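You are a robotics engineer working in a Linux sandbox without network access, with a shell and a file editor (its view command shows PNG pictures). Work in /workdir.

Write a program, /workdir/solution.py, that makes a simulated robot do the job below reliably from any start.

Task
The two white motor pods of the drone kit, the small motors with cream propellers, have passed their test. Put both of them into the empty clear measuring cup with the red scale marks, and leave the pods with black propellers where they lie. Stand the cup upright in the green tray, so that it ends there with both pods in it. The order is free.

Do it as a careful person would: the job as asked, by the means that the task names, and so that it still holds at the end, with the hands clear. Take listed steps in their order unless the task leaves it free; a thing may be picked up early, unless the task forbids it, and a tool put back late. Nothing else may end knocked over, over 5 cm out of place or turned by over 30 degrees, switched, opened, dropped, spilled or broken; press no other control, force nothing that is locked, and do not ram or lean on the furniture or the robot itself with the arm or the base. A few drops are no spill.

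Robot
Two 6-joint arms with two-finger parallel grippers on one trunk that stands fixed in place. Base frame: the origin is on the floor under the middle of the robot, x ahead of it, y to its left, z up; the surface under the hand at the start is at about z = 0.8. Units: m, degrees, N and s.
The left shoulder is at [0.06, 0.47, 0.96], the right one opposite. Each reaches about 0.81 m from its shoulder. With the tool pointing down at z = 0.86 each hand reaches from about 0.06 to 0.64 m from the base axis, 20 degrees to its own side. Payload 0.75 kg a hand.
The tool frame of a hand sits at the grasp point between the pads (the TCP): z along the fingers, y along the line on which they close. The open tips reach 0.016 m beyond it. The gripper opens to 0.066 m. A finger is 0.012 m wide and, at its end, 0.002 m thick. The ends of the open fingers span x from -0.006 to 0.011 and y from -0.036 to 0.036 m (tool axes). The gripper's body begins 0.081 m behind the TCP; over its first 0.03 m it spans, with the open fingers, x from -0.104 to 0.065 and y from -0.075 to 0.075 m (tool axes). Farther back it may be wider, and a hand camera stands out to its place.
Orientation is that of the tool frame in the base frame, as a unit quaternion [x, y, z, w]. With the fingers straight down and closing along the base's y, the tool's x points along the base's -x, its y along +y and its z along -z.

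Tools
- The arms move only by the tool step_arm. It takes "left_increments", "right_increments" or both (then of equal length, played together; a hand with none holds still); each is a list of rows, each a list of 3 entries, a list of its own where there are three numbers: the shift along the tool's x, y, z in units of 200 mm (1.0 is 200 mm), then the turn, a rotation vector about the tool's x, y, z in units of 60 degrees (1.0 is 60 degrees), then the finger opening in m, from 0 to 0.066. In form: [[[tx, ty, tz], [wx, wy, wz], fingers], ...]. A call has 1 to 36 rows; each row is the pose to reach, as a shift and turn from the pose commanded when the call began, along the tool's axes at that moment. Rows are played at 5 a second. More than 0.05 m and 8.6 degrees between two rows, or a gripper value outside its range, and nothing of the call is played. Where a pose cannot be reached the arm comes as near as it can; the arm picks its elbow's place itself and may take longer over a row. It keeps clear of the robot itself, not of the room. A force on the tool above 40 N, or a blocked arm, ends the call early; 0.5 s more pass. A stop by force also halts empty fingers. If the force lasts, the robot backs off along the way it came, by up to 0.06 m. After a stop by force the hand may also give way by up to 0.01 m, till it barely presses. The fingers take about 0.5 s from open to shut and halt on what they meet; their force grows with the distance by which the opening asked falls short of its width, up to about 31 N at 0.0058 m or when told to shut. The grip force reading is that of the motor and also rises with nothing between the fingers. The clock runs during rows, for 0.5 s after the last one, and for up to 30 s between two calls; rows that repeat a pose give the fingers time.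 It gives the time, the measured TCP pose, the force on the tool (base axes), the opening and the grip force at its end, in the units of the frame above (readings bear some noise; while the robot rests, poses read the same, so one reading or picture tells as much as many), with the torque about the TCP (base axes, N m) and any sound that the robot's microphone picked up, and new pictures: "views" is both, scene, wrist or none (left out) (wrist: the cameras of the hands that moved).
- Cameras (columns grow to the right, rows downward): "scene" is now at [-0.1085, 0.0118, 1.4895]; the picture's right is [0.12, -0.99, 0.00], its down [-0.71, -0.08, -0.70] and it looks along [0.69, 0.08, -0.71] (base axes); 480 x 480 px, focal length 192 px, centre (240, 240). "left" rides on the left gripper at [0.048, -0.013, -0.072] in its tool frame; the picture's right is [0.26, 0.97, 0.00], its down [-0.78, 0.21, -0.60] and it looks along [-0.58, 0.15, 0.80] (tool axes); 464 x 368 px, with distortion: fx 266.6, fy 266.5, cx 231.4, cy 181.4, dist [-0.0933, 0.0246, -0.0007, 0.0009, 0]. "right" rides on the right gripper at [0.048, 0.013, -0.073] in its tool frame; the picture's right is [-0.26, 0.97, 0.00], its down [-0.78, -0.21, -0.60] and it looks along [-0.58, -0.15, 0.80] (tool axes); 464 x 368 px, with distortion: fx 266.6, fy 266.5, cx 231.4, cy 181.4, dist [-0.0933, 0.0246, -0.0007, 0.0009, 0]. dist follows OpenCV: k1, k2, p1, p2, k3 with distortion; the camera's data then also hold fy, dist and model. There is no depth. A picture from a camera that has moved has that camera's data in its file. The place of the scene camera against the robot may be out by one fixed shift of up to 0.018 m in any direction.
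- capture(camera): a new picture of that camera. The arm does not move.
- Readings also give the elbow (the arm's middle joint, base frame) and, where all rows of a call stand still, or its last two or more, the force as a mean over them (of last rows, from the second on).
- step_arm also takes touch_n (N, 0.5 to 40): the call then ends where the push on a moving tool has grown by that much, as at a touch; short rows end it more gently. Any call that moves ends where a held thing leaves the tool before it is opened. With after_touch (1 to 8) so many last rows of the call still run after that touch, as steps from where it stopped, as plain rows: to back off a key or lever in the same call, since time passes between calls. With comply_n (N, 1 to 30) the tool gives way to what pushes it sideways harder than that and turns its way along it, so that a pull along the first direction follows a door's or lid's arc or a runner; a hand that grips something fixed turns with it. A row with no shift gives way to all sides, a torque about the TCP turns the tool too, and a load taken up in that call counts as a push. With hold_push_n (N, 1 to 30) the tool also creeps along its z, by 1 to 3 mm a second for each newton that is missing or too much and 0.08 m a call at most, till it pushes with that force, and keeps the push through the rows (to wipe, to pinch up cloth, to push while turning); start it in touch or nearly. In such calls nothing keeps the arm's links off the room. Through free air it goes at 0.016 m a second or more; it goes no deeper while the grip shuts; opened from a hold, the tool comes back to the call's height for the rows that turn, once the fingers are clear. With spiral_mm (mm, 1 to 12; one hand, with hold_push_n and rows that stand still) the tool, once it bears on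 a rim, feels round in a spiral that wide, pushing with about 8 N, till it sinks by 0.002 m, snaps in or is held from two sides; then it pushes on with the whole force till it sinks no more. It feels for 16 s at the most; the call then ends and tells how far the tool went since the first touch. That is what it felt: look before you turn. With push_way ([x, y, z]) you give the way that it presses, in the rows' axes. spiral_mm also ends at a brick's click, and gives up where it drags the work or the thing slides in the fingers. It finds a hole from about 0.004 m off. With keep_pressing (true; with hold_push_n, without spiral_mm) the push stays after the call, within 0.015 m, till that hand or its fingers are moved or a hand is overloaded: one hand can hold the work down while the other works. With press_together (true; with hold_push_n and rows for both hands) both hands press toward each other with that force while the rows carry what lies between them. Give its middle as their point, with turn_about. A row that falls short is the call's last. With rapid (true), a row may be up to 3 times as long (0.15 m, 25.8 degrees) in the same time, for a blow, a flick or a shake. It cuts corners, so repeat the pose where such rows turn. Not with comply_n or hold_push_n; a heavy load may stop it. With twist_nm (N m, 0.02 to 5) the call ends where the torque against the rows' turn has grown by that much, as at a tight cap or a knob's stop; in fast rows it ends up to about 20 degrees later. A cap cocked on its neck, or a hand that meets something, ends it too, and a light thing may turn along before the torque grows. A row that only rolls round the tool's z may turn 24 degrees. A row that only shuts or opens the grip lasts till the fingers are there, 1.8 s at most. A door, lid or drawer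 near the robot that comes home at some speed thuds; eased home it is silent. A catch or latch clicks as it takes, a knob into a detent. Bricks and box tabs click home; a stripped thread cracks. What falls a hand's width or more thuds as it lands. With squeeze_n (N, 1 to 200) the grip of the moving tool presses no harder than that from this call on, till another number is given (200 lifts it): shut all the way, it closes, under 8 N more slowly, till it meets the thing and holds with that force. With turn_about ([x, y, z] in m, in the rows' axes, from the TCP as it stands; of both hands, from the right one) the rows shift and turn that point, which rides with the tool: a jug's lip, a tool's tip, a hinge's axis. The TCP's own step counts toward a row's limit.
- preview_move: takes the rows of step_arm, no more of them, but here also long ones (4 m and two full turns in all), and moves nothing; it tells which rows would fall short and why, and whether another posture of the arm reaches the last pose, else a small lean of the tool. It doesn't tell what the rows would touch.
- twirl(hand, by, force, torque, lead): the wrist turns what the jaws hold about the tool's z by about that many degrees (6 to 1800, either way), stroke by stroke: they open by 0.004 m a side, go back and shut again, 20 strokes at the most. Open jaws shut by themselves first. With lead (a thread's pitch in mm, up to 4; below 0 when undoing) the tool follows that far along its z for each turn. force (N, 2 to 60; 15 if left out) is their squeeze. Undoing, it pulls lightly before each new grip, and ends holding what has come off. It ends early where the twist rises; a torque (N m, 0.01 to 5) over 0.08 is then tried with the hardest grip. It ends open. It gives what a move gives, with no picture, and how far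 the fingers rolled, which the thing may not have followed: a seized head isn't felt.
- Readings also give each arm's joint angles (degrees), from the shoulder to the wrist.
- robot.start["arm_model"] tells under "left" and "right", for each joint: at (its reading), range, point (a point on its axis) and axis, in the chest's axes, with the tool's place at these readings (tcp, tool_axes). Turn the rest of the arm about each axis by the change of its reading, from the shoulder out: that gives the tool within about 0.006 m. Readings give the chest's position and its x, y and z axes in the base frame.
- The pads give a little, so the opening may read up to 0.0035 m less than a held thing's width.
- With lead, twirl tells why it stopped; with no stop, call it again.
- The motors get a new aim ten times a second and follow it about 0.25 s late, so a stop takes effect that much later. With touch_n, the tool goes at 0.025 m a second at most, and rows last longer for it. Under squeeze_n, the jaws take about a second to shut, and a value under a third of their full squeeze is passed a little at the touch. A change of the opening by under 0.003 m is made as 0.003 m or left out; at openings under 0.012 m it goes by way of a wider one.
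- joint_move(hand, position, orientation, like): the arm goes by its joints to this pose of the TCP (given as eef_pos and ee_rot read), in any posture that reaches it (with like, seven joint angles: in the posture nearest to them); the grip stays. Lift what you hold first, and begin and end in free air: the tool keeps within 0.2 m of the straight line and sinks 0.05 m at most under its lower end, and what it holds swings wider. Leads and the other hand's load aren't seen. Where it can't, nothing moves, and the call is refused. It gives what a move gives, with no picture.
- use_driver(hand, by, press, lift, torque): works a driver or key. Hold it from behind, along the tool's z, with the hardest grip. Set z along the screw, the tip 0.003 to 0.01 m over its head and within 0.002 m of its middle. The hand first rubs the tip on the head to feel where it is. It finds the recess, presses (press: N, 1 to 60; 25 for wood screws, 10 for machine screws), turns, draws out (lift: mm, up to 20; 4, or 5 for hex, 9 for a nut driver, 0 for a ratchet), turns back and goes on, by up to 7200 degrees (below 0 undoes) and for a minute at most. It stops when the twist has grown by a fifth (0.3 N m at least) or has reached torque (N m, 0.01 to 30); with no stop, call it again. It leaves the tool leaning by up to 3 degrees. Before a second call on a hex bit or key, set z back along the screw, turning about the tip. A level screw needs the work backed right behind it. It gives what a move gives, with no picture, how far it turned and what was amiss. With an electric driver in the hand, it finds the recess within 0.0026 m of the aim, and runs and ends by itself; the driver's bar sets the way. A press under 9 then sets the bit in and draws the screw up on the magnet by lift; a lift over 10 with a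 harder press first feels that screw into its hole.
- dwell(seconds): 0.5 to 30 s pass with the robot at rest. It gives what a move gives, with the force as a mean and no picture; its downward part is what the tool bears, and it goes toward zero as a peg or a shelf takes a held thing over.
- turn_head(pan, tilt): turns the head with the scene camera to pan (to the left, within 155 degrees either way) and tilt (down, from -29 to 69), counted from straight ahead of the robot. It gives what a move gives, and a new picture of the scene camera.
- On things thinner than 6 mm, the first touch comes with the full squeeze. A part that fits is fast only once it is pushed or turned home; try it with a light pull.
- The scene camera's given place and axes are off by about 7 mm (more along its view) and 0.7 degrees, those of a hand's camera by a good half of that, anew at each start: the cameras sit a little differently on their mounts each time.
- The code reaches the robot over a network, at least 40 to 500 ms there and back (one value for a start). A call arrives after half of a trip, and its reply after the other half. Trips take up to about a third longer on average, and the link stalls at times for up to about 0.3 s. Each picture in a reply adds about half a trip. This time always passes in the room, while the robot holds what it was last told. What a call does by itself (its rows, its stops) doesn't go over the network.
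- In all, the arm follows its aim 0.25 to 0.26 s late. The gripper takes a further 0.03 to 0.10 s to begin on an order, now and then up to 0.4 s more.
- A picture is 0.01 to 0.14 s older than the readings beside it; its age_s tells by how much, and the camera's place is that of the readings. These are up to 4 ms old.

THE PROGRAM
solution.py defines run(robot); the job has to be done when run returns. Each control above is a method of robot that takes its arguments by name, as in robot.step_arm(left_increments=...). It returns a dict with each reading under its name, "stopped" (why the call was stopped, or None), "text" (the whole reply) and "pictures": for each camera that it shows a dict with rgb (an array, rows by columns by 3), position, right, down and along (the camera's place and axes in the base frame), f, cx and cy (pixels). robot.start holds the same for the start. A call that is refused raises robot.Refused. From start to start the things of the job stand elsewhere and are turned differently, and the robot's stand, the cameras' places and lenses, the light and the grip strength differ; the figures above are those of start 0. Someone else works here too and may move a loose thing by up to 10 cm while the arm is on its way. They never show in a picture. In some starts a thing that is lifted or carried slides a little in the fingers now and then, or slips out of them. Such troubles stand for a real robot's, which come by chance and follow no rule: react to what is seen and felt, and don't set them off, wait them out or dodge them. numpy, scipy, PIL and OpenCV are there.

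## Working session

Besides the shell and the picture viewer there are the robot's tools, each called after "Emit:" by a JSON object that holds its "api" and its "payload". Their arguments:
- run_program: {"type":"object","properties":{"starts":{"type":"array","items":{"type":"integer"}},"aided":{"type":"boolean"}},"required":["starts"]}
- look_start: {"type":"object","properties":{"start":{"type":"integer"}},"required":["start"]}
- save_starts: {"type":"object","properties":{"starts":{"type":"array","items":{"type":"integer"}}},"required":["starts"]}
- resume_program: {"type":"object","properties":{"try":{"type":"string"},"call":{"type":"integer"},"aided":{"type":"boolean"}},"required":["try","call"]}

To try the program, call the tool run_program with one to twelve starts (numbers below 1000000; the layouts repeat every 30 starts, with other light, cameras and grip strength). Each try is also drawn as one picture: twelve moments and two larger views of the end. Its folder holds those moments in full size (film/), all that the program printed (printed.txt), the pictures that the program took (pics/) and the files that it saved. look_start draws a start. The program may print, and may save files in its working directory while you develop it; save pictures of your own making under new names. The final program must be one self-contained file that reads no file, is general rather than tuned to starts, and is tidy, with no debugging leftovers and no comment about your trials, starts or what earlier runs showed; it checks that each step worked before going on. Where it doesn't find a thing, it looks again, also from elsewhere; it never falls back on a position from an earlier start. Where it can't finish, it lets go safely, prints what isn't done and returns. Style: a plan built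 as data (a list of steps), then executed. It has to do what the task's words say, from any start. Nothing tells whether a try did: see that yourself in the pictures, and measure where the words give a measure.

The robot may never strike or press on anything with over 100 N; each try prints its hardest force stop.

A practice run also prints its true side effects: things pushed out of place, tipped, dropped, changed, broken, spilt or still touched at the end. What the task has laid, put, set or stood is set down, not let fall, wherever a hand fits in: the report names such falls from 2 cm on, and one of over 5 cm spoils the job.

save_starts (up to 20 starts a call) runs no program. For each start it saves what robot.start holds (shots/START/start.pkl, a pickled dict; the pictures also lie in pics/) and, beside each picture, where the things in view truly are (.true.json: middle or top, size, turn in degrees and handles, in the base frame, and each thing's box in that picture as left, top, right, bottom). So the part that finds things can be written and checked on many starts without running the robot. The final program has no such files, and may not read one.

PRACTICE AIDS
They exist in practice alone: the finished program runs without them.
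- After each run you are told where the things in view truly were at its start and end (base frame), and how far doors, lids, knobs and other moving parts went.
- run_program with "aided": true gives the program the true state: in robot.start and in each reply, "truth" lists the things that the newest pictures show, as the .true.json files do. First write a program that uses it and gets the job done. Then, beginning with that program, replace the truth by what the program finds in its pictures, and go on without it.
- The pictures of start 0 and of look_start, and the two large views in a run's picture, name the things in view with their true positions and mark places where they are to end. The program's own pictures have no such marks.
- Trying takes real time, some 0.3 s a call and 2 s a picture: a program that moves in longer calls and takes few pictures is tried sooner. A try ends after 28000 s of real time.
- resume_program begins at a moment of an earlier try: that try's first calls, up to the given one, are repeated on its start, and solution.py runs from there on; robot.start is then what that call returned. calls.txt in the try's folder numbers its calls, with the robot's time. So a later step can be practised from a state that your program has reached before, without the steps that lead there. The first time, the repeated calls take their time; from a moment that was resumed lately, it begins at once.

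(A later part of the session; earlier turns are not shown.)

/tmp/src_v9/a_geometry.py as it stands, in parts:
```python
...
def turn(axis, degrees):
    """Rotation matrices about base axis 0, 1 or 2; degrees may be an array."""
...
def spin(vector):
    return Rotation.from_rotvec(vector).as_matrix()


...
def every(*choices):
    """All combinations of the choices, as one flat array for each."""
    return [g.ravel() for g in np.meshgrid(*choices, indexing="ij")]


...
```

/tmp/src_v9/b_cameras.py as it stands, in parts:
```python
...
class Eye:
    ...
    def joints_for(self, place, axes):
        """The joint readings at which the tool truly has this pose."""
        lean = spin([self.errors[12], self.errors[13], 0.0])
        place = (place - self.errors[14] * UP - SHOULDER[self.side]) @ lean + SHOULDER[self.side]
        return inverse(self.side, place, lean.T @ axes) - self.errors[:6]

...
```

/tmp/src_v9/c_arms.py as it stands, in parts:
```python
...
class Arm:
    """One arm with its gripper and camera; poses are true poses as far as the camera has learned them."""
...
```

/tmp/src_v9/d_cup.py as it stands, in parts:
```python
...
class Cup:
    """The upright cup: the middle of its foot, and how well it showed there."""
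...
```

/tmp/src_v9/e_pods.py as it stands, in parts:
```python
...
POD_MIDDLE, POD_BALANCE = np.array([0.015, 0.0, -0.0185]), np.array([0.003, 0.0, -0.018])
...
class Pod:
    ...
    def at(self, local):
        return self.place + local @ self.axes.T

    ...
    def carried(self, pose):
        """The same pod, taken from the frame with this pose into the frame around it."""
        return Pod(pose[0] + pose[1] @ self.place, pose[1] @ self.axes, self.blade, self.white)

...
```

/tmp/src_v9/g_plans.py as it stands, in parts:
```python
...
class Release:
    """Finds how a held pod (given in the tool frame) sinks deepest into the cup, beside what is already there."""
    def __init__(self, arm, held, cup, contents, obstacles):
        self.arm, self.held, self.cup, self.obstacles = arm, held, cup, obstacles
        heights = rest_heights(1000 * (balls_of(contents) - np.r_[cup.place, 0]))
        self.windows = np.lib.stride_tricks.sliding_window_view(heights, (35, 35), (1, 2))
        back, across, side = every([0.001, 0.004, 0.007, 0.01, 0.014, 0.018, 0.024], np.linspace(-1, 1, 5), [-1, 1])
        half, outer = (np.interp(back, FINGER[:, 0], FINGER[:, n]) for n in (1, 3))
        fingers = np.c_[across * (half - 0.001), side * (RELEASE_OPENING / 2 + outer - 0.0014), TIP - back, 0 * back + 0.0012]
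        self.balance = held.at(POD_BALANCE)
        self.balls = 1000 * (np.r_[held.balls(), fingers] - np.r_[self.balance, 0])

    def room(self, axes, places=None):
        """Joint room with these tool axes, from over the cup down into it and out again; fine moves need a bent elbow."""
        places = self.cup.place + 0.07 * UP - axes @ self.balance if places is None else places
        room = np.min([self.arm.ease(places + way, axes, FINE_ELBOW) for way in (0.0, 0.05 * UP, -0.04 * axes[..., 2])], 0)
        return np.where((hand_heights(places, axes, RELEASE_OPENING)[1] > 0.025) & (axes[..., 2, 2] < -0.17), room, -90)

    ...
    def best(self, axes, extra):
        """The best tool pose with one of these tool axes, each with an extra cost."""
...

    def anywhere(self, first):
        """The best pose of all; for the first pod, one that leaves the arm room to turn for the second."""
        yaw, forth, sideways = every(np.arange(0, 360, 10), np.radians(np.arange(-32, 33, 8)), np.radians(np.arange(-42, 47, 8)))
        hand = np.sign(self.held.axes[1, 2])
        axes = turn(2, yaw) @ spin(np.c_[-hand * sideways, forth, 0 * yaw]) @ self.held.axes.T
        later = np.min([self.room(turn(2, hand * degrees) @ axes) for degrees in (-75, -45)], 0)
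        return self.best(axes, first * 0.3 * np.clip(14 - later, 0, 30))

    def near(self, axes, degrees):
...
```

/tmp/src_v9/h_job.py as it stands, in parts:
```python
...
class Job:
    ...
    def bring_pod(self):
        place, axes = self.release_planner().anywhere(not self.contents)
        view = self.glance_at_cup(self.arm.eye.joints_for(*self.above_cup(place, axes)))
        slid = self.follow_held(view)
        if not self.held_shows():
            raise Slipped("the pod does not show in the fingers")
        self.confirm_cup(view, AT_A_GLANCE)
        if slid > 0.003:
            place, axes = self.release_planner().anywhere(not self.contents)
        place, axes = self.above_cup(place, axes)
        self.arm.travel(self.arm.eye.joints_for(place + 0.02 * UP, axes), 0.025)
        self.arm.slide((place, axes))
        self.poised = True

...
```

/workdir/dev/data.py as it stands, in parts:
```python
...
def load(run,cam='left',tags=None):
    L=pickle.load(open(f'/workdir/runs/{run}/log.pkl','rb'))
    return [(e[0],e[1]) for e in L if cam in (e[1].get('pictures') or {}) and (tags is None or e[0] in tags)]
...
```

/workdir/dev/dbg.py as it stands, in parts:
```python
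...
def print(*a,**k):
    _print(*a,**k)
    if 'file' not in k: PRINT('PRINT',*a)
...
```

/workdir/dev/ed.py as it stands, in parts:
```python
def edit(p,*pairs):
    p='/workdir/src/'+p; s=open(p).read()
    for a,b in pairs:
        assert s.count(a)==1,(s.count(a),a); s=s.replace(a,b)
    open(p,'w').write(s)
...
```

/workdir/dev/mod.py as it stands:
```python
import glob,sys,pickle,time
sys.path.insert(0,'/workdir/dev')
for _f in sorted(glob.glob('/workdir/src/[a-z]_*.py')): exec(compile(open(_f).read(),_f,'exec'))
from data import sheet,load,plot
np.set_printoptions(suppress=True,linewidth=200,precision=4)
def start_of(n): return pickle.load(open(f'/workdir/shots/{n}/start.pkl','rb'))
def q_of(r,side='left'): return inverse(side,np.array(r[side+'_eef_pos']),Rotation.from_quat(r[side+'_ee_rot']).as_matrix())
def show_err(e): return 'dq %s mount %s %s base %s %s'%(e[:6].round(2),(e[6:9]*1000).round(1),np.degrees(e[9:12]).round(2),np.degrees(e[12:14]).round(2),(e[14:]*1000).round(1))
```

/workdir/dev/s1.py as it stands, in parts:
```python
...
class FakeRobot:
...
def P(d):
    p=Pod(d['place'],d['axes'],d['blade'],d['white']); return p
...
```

```bash
cd /workdir/dev; cat > s3.py <<'EOF'
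from s1 import *
R=pickle.load(open('/tmp/seat.pkl','rb'))
def yaw_of(p): return np.degrees(np.arctan2(p.axes[1,0],p.axes[0,0]))
for run in sys.argv[1:]:
    r=R[run]; arm=Arm(FakeRobot(r['st']),'left'); arm.eye.errors=r['errors']
    f=P(r['first'][0]); held=P(r['helds'][1]); cup=Cup(r['cup'],1)
    rl=Release(arm,held,cup,[f],np.zeros((0,4)))
    print(run,'yaw1 %.0f'%yaw_of(f))
    hand=np.sign(held.axes[1,2])
    for dy in range(-130,41,10):
        forth,side=every(np.radians(np.arange(-32,33,8)),np.radians(np.arange(-42,47,8)))
        axes=turn(2,yaw_of(f)+dy)@spin(np.c_[-hand*side,forth,0*side])@held.axes.T
        costs,places=map(np.array,zip(*map(rl.sink,axes))); room=rl.room(axes,places)
        tot=costs+0.06*np.maximum(12-room,0)**2+1000*(room<=0)
        i=costs.argmin(); j=tot.argmin()
        def mid(k): return (held.carried((places[k],axes[k])).at(POD_MIDDLE)-cup.place)[2]*1000
        print('  dy %4d free: cost %.1f mid %.0f f %3.0f s %3.0f room %4.0f | reach: tot %.1f mid %.0f f %3.0f s %3.0f room %3.0f q %s'%(dy,costs[i],mid(i),np.degrees(forth[i]),np.degrees(side[i]),room[i],tot[j],mid(j),np.degrees(forth[j]),np.degrees(side[j]),room[j],arm.eye.joints_for(places[j],axes[j]).round()))
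EOF
python s3.py 043_start114 041_start93 042_start98 041_start90
```

```text
043_start114 yaw1 -131
  dy -130 free: cost 81.5 mid 83 f -16 s  -2 room  -90 | reach: tot 98.8 mid 89 f  32 s  46 room   2 q [ 53.  56.  42.  54.  88. 125.]
  dy -120 free: cost 81.6 mid 83 f -16 s  -2 room  -90 | reach: tot 89.3 mid 86 f  24 s  38 room   8 q [ 51.  52.  53.  59.  83. 132.]
  dy -110 free: cost 82.5 mid 84 f -16 s  -2 room  -90 | reach: tot 87.1 mid 84 f  32 s  22 room  15 q [ 48.  53.  63.  77.  82. 117.]
  dy -100 free: cost 82.5 mid 84 f -16 s  -2 room  -90 | reach: tot 86.4 mid 85 f   8 s  14 room  18 q [ 49.  52.  68.  83.  77. 141.]
  dy  -90 free: cost 82.9 mid 84 f -16 s  -2 room  -90 | reach: tot 86.0 mid 87 f  -8 s  14 room  12 q [ 51.  45.  79.  88.  66. 154.]
  dy  -80 free: cost 82.8 mid 85 f -24 s  -2 room  -90 | reach: tot 86.2 mid 87 f  -8 s  14 room  18 q [ 54.  39.  90.  98.  56. 147.]
  dy  -70 free: cost 83.0 mid 85 f -24 s  -2 room  -90 | reach: tot 86.3 mid 87 f  -8 s  14 room  26 q [ 57.  35.  98. 112.  48. 138.]
  dy  -60 free: cost 82.9 mid 86 f -32 s  -2 room  -90 | reach: tot 86.1 mid 87 f  -8 s  14 room  20 q [ 61.  32. 104. 130.  41. 127.]
  dy  -50 free: cost 82.6 mid 80 f -32 s   6 room  -90 | reach: tot 86.8 mid 89 f -32 s  14 room  12 q [ 63.  31. 103. 136.  32. 150.]
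  dy  -40 free: cost 83.2 mid 79 f -24 s   6 room  -90 | reach: tot 91.3 mid 92 f  -8 s  46 room  16 q [ 72.  26.  89.  -4.  20. -88.]
  dy  -30 free: cost 82.3 mid 85 f -32 s   6 room  -90 | reach: tot 88.6 mid 88 f   0 s  30 room  11 q [  78.   25.  103. -120.   18.   32.]
  dy  -20 free: cost 81.8 mid 85 f -32 s   6 room  -90 | reach: tot 83.8 mid 87 f -32 s  14 room  12 q [  78.   31.  103. -138.   32.   88.]
  dy  -10 free: cost 81.9 mid 85 f -32 s   6 room  -90 | reach: tot 83.1 mid 86 f -32 s  14 room  32 q [  83.   33.   98. -118.   39.   74.]
  dy    0 free: cost 82.7 mid 85 f -32 s   6 room  -90 | reach: tot 83.3 mid 85 f -32 s  14 room  29 q [  86.   37.   91. -102.   48.   65.]
  dy   10 free: cost 84.4 mid 84 f   0 s   6 room  -90 | reach: tot 84.6 mid 85 f -32 s  14 room  24 q [ 89.  43.  81. -90.  58.  58.]
  dy   20 free: cost 84.0 mid 84 f   0 s  -2 room  -90 | reach: tot 85.3 mid 86 f  -8 s  14 room  17 q [ 93.  51.  67. -83.  75.  30.]
  dy   30 free: cost 83.4 mid 83 f   0 s  -2 room  -90 | reach: tot 85.9 mid 86 f -16 s  14 room   9 q [ 92.  58.  52. -77.  84.  31.]
  dy   40 free: cost 83.1 mid 83 f   0 s  -2 room  -90 | reach: tot 93.1 mid 89 f -32 s  22 room   4 q [ 90.  57.  45. -66.  87.  41.]
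041_start93 yaw1 -119
  dy -130 free: cost 79.3 mid 81 f -16 s   6 room  -90 | reach: tot 1110.6 mid 82 f  -8 s  14 room -10 q [  42.   78.   12.   74.  110. -180.]
  dy -120 free: cost 78.0 mid 79 f -16 s   6 room  -90 | reach: tot 1109.2 mid 81 f -16 s  14 room -10 q [  42.   78.   12.   73.  102. -169.]
  dy -110 free: cost 78.9 mid 80 f -16 s   6 room  -90 | reach: tot 97.9 mid 90 f  32 s  46 room   3 q [ 45.  54.  45.  53.  70. 139.]
  dy -100 free: cost 79.5 mid 81 f -16 s   6 room  -90 | reach: tot 87.2 mid 83 f  24 s  22 room   7 q [ 42.  59.  49.  77.  73. 138.]
  dy  -90 free: cost 79.7 mid 82 f -24 s  -2 room  -90 | reach: tot 82.3 mid 80 f  16 s  14 room  14 q [ 42.  56.  60.  90.  66. 137.]
  dy  -80 free: cost 79.8 mid 82 f -24 s  -2 room  -90 | reach: tot 82.3 mid 81 f   8 s  14 room  19 q [ 45.  51.  70.  97.  55. 139.]
  dy  -70 free: cost 79.9 mid 82 f -24 s  -2 room  -90 | reach: tot 83.2 mid 82 f   8 s  14 room  24 q [ 48.  45.  80. 111.  46. 129.]
  dy  -60 free: cost 80.0 mid 82 f -24 s  -2 room  -90 | reach: tot 83.4 mid 84 f  -8 s  14 room  24 q [ 52.  42.  85. 122.  36. 139.]
  dy  -50 free: cost 80.7 mid 82 f -16 s  -2 room  -90 | reach: tot 84.0 mid 86 f -24 s  14 room  11 q [ 55.  41.  85. 133.  27. 149.]
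  dy  -40 free: cost 80.6 mid 83 f -24 s   6 room  -90 | reach: tot 89.0 mid 86 f  24 s  30 room   9 q [  65.   40.   82. -121.   14.    4.]
  dy  -30 free: cost 80.4 mid 83 f -24 s  -2 room  -90 | reach: tot 86.2 mid 87 f -16 s  22 room   8 q [  63.   39.   81. -125.   14.   50.]
  dy  -20 free: cost 79.7 mid 82 f -24 s  -2 room  -90 | reach: tot 81.2 mid 84 f -32 s  14 room  21 q [  67.   41.   84. -127.   28.   75.]
  dy  -10 free: cost 79.3 mid 82 f -32 s   6 room  -90 | reach: tot 80.7 mid 84 f -32 s  14 room  22 q [  70.   44.   78. -106.   37.   60.]
  dy    0 free: cost 79.8 mid 82 f -24 s   6 room  -90 | reach: tot 80.0 mid 83 f -32 s  14 room  17 q [ 73.  49.  68. -93.  48.  50.]
  dy   10 free: cost 81.3 mid 84 f -32 s   6 room  -90 | reach: tot 81.6 mid 84 f -32 s  14 room  10 q [ 76.  56.  54. -83.  60.  42.]
  dy   20 free: cost 81.6 mid 81 f   8 s  -2 room  -90 | reach: tot 1099.4 mid 86 f -16 s  14 room  -4 q [ 79.  69.  29. -77.  78.  17.]
  dy   30 free: cost 81.4 mid 80 f   8 s  -2 room  -90 | reach: tot 1113.1 mid 82 f  16 s  14 room -10 q [ 80.  80.  12. -81.  93. -18.]
  dy   40 free: cost 81.1 mid 80 f   8 s -10 room  -90 | reach: tot 1112.9 mid 82 f  16 s  14 room -10 q [ 79.  80.  12. -81. 103. -16.]
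042_start98 yaw1 -128
  dy -130 free: cost 77.8 mid 79 f -16 s   6 room  -90 | reach: tot 92.0 mid 88 f  16 s  46 room   5 q [ 44.  50.  50.  54.  95. 133.]
  dy -120 free: cost 77.9 mid 80 f -24 s   6 room  -90 | reach: tot 86.7 mid 83 f  24 s  22 room   8 q [ 39.  57.  54.  76.  99. 125.]
  dy -110 free: cost 77.6 mid 80 f -24 s   6 room  -90 | reach: tot 80.2 mid 80 f   0 s  22 room  11 q [ 40.  53.  58.  74.  90. 152.]
  dy -100 free: cost 78.4 mid 81 f -24 s   6 room  -90 | reach: tot 80.0 mid 80 f   0 s  22 room  19 q [ 40.  45.  73.  79.  79. 147.]
  dy  -90 free: cost 79.1 mid 81 f -24 s   6 room  -90 | reach: tot 80.8 mid 80 f   8 s  14 room  28 q [ 40.  42.  88.  96.  75. 128.]
  dy  -80 free: cost 79.6 mid 83 f -32 s   6 room    0 | reach: tot 81.1 mid 80 f   8 s  14 room  33 q [ 41.  37.  99. 106.  67. 121.]
  dy  -70 free: cost 79.7 mid 82 f -24 s  -2 room  -90 | reach: tot 81.2 mid 80 f   8 s  14 room  30 q [ 44.  33. 107. 120.  60. 114.]
  dy  -60 free: cost 80.2 mid 82 f -24 s   6 room  -90 | reach: tot 81.9 mid 84 f -24 s  14 room  14 q [ 48.  28. 109. 123.  48. 148.]
  dy  -50 free: cost 79.6 mid 82 f -24 s   6 room  -90 | reach: tot 81.9 mid 85 f -32 s  14 room  13 q [ 51.  26. 112. 136.  41. 149.]
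  dy  -40 free: cost 79.4 mid 82 f -24 s   6 room  -90 | reach: tot 87.5 mid 86 f -32 s  22 room   4 q [ 56.  22. 111. 142.  25. 151.]
  dy  -30 free: cost 78.6 mid 81 f -24 s  -2 room  -90 | reach: tot 88.8 mid 87 f   0 s  30 room   9 q [  68.   22.  109. -134.   18.   48.]
  dy  -20 free: cost 77.8 mid 80 f -24 s  -2 room  -90 | reach: tot 81.6 mid 82 f -24 s  14 room   7 q [  70.   25.  116. -143.   40.   89.]
  dy  -10 free: cost 78.0 mid 80 f -24 s   6 room  -90 | reach: tot 78.6 mid 82 f -32 s  14 room  27 q [  74.   26.  112. -123.   42.   85.]
  dy    0 free: cost 78.4 mid 81 f -24 s   6 room  -90 | reach: tot 79.0 mid 82 f -32 s   6 room  35 q [  80.   33.  106. -111.   59.   82.]
  dy   10 free: cost 78.4 mid 80 f -24 s   6 room  -90 | reach: tot 78.8 mid 82 f -32 s  14 room  32 q [ 81.  34.  98. -91.  58.  66.]
  dy   20 free: cost 80.0 mid 81 f -16 s   6 room  -90 | reach: tot 80.2 mid 83 f -32 s  14 room  27 q [ 83.  39.  87. -81.  67.  60.]
  dy   30 free: cost 79.9 mid 80 f -24 s   6 room  -90 | reach: tot 81.2 mid 82 f -24 s  14 room  19 q [ 84.  47.  72. -73.  79.  46.]
  dy   40 free: cost 80.9 mid 81 f -24 s   6 room  -90 | reach: tot 81.2 mid 81 f -24 s  14 room  10 q [ 84.  56.  55. -68.  90.  41.]
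041_start90 yaw1 -135
  dy -130 free: cost 78.9 mid 80 f -16 s  -2 room  -11 | reach: tot 1110.3 mid 80 f -16 s  -2 room -11 q [  47.   80.   10.   79.  122. -165.]
  dy -120 free: cost 78.3 mid 80 f -16 s   6 room  -11 | reach: tot 94.9 mid 90 f  32 s  46 room   6 q [ 49.  49.  50.  53.  76. 134.]
  dy -110 free: cost 79.2 mid 81 f -16 s   6 room  -11 | reach: tot 88.1 mid 83 f  32 s  22 room   6 q [ 44.  57.  47.  72.  84. 134.]
  dy -100 free: cost 79.5 mid 82 f -24 s  -2 room  -11 | reach: tot 84.1 mid 81 f  24 s   6 room  10 q [ 43.  60.  52.  84.  84. 140.]
  dy  -90 free: cost 80.1 mid 82 f -24 s  -2 room    4 | reach: tot 83.2 mid 82 f   8 s   6 room  13 q [ 45.  51.  65.  85.  73. 154.]
  dy  -80 free: cost 80.2 mid 82 f -24 s  -2 room   -1 | reach: tot 80.4 mid 83 f -32 s  -2 room  11 q [  45.   56.   57.   86.   75. -161.]
  dy  -70 free: cost 80.4 mid 83 f -32 s  -2 room    2 | reach: tot 82.0 mid 82 f   0 s  -2 room  21 q [ 48.  43.  87. 110.  60. 145.]
  dy  -60 free: cost 80.8 mid 83 f -24 s  -2 room   -7 | reach: tot 81.7 mid 82 f  -8 s  -2 room  17 q [ 51.  40.  93. 119.  53. 148.]
  dy  -50 free: cost 81.2 mid 83 f -16 s  -2 room   16 | reach: tot 81.2 mid 83 f -16 s  -2 room  16 q [ 54.  37.  98. 131.  46. 149.]
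  dy  -40 free: cost 80.8 mid 83 f -24 s   6 room   -5 | reach: tot 81.6 mid 83 f -16 s   6 room  11 q [ 59.  32.  98. 139.  29. 148.]
  dy  -30 free: cost 80.5 mid 83 f -32 s   6 room   -0 | reach: tot 83.2 mid 85 f -32 s  14 room   7 q [  60.   31.   92.  108.   17. -163.]
  dy  -20 free: cost 79.8 mid 83 f -32 s   6 room  -24 | reach: tot 83.2 mid 81 f  16 s   6 room  13 q [  74.   33.  105. -137.   41.   55.]
  dy  -10 free: cost 79.5 mid 82 f -32 s   6 room   13 | reach: tot 79.5 mid 82 f -32 s   6 room  13 q [  70.   32.   98. -136.   25.   99.]
  dy    0 free: cost 80.8 mid 84 f -32 s  14 room   20 | reach: tot 80.8 mid 84 f -32 s  14 room  20 q [ 72.  32.  90. -89.  24.  57.]
  dy   10 free: cost 81.9 mid 84 f -32 s  14 room   25 | reach: tot 81.9 mid 84 f -32 s  14 room  25 q [ 76.  36.  84. -77.  36.  52.]
  dy   20 free: cost 81.9 mid 82 f   0 s  -2 room   20 | reach: tot 81.9 mid 82 f   0 s  -2 room  20 q [ 86.  50.  73. -87.  71.  39.]
  dy   30 free: cost 81.7 mid 81 f   8 s -10 room  -90 | reach: tot 81.7 mid 81 f   0 s  -2 room  12 q [ 86.  58.  56. -79.  80.  31.]
  dy   40 free: cost 81.0 mid 81 f   0 s -10 room  -90 | reach: tot 85.9 mid 82 f -16 s  -2 room   6 q [ 86.  62.  45. -74.  86.  41.]
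```

```bash
cd /workdir/dev; cat > e10.py <<'EOF'
from ed import *
edit('g_plans.py',
('''        self.arm, self.held, self.cup, self.obstacles = arm, held, cup, obstacles
''','''        self.arm, self.held, self.cup, self.contents, self.obstacles = arm, held, cup, contents, obstacles
'''),
('''    def anywhere(self, first):
        """The best pose of all; for the first pod, one that leaves the arm room to turn for the second."""
''','''    def anywhere(self):
        """The best pose of all. A guard that lies on the other stays high, so the first pod leaves room to turn the second."""
'''),
('''        later = np.min([self.room(turn(2, hand * degrees) @ axes) for degrees in (-75, -45)], 0)
        return self.best(axes, first * 0.3 * np.clip(14 - later, 0, 30))
''','''        if self.contents:
            guard = self.contents[0].axes[:, 0]
            apart = np.abs((yaw - np.degrees(np.arctan2(guard[1], guard[0])) + 180) % 360 - 180)
            return self.best(axes, 0.25 * np.clip(65 - apart, 0, 30))
        later = np.min([self.room(turn(2, hand * degrees) @ axes) for degrees in (-80, -50)], 0)
        return self.best(axes, 0.3 * np.clip(14 - later, 0, 30))
'''))
s=open('../src/h_job.py').read().replace('.anywhere(not self.contents)','.anywhere()'); open('../src/h_job.py','w').write(s)
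EOF
python e10.py; cat > s4.py <<'EOF'
from s1 import *
R=pickle.load(open('/tmp/seat.pkl','rb'))
def yaw_of(p): return np.degrees(np.arctan2(p.axes[1,0],p.axes[0,0]))
for run,r in R.items():
    if len(r['first'])!=1: continue
    arm=Arm(FakeRobot(r['st']),'left'); arm.eye.errors=r['errors']
    f=P(r['first'][0]); held=P(r['helds'][1]); cup=Cup(r['cup'],1)
    rl=Release(arm,held,cup,[f],np.zeros((0,4))); pose=rl.anywhere(); p=held.carried(pose); old=P(r['rel'][1])
    print(run,'old dy %.0f'%((yaw_of(old)-yaw_of(f)+180)%360-180),'new dy %.0f'%((yaw_of(p)-yaw_of(f)+180)%360-180),'up',p.axes[2].round(2),'mid',((p.at(POD_MIDDLE)-cup.place)*1000).round(),'q',arm.eye.joints_for(*pose).round())
EOF
python s4.py; ./mk.sh dbg.py
```

```text
035_start62 old dy 36 new dy 54 up [ 0.52 -0.23  0.82] mid [-9. -9. 81.] q [ 94.  56.  55. -77.  79.  46.]
037_start67 old dy 132 new dy 131 up [0.14 0.24 0.96] mid [ 8. -4. 79.] q [ 44.  52.  63.  85.  64. -23.]
038_start107 old dy -90 new dy -78 up [ 0.14 -0.37  0.92] mid [ 2. -2. 78.] q [ 46.  30. 100.  87.  45. 152.]
038_start108 old dy 82 new dy 77 up [ 0.27 -0.24  0.93] mid [ 2.  2. 77.] q [ 40.  40.  89.  81.  75. 157.]
038_start109 old dy -84 new dy -83 up [ 0.14 -0.24  0.96] mid [ 1. -4. 77.] q [ 55.  42.  85.  99.  51. 154.]
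038_start110 old dy -67 new dy -66 up [ 0.27 -0.24  0.93] mid [ 2. -2. 76.] q [ 50.  35.  97. 112.  43. 151.]
038_start111 old dy -105 new dy -103 up [ 0.14 -0.24  0.96] mid [-8. -2. 80.] q [ 38.  49.  70.  77.  77. 157.]
038_start112 old dy -7 new dy -76 up [ 0.28 -0.1   0.96] mid [-6. -4. 85.] q [ 46.  33. 106. 103.  66. 146.]
038_start113 old dy -43 new dy -75 up [-0.4  -0.36  0.84] mid [-12.  -7.  86.] q [ 59.  38.  91. 106.  42. 110.]
041_start90 old dy -8 new dy -75 up [0.   0.03 1.  ] mid [-12.  -2.  82.] q [ 47.  46.  82. 104.  64. 149.]
041_start91 old dy -100 new dy -97 up [ 0.14 -0.24  0.96] mid [ 3.  1. 77.] q [ 49.  45.  80.  89.  60. 156.]
041_start92 old dy -67 new dy -70 up [ 0.4  -0.23  0.88] mid [ 1. -4. 75.] q [ 58.  36.  96. 108.  43. 153.]
041_start93 old dy 2 new dy -82 up [-0.14 -0.24  0.96] mid [ 2. -1. 81.] q [ 44.  51.  69.  96.  56. 140.]
041_start94 old dy -81 new dy -77 up [-0.   -0.24  0.97] mid [ 0. -5. 79.] q [ 60.  46.  79. 113.  38. 138.]
041_start95 old dy -104 new dy -99 up [ 0.27 -0.24  0.93] mid [ 5.  1. 76.] q [ 41.  33. 100.  84.  67. 151.]
041_start96 old dy -100 new dy -90 up [ 0.27 -0.24  0.93] mid [ 3.  1. 75.] q [ 32.  38.  94.  85.  72. 154.]
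042_start101 old dy -69 new dy -67 up [ 0.27 -0.37  0.89] mid [ 2. -0. 76.] q [  56.   52.   55.   64.   31. -149.]
042_start102 old dy -79 new dy -79 up [-0.   -0.37  0.93] mid [ 2.  0. 78.] q [ 55.  37.  88. 107.  31. 145.]
042_start103 old dy -57 new dy -63 up [ 0.14 -0.24  0.96] mid [ 2. -2. 78.] q [ 49.  47.  75. 119.  34. 144.]
042_start97 old dy -15 new dy -63 up [ 0.53 -0.1   0.84] mid [ -3. -10.  83.] q [ 53.  40.  93. 135.  43. 155.]
042_start98 old dy -10 new dy -102 up [-0.   -0.37  0.93] mid [ 4.  2. 80.] q [ 40.  47.  70.  78.  82. 148.]
042_start99 old dy -9 new dy -80 up [ 0.14 -0.24  0.96] mid [-9. -3. 83.] q [ 50.  51.  66.  85.  61. 156.]
043_start100 old dy -19 new dy -109 up [ 0.14 -0.24  0.96] mid [-7. -1. 81.] q [ 49.  43.  81.  90.  67. 153.]
043_start104 old dy -98 new dy -95 up [ 0.27 -0.24  0.93] mid [ 4.  1. 74.] q [ 33.  37.  96.  87.  79. 152.]
043_start105 old dy -18 new dy -69 up [ 0.27 -0.37  0.89] mid [ 2. -1. 76.] q [  55.   57.   47.   65.   43. -158.]
043_start106 old dy -77 new dy -74 up [ 0.27 -0.24  0.93] mid [ 5. -1. 74.] q [ 43.  43.  85. 127.  38. 146.]
043_start114 old dy -13 new dy -88 up [ 0.14 -0.24  0.96] mid [-6. -1. 87.] q [ 52.  44.  81.  89.  64. 153.]
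043_start115 old dy -70 new dy -69 up [ 0.14 -0.24  0.96] mid [ 1. -2. 76.] q [ 61.  47.  75. 116.  32. 149.]
043_start116 old dy -75 new dy -77 up [ 0.27 -0.24  0.93] mid [ 2. -2. 75.] q [ 45.  31. 102. 108.  46. 152.]
```

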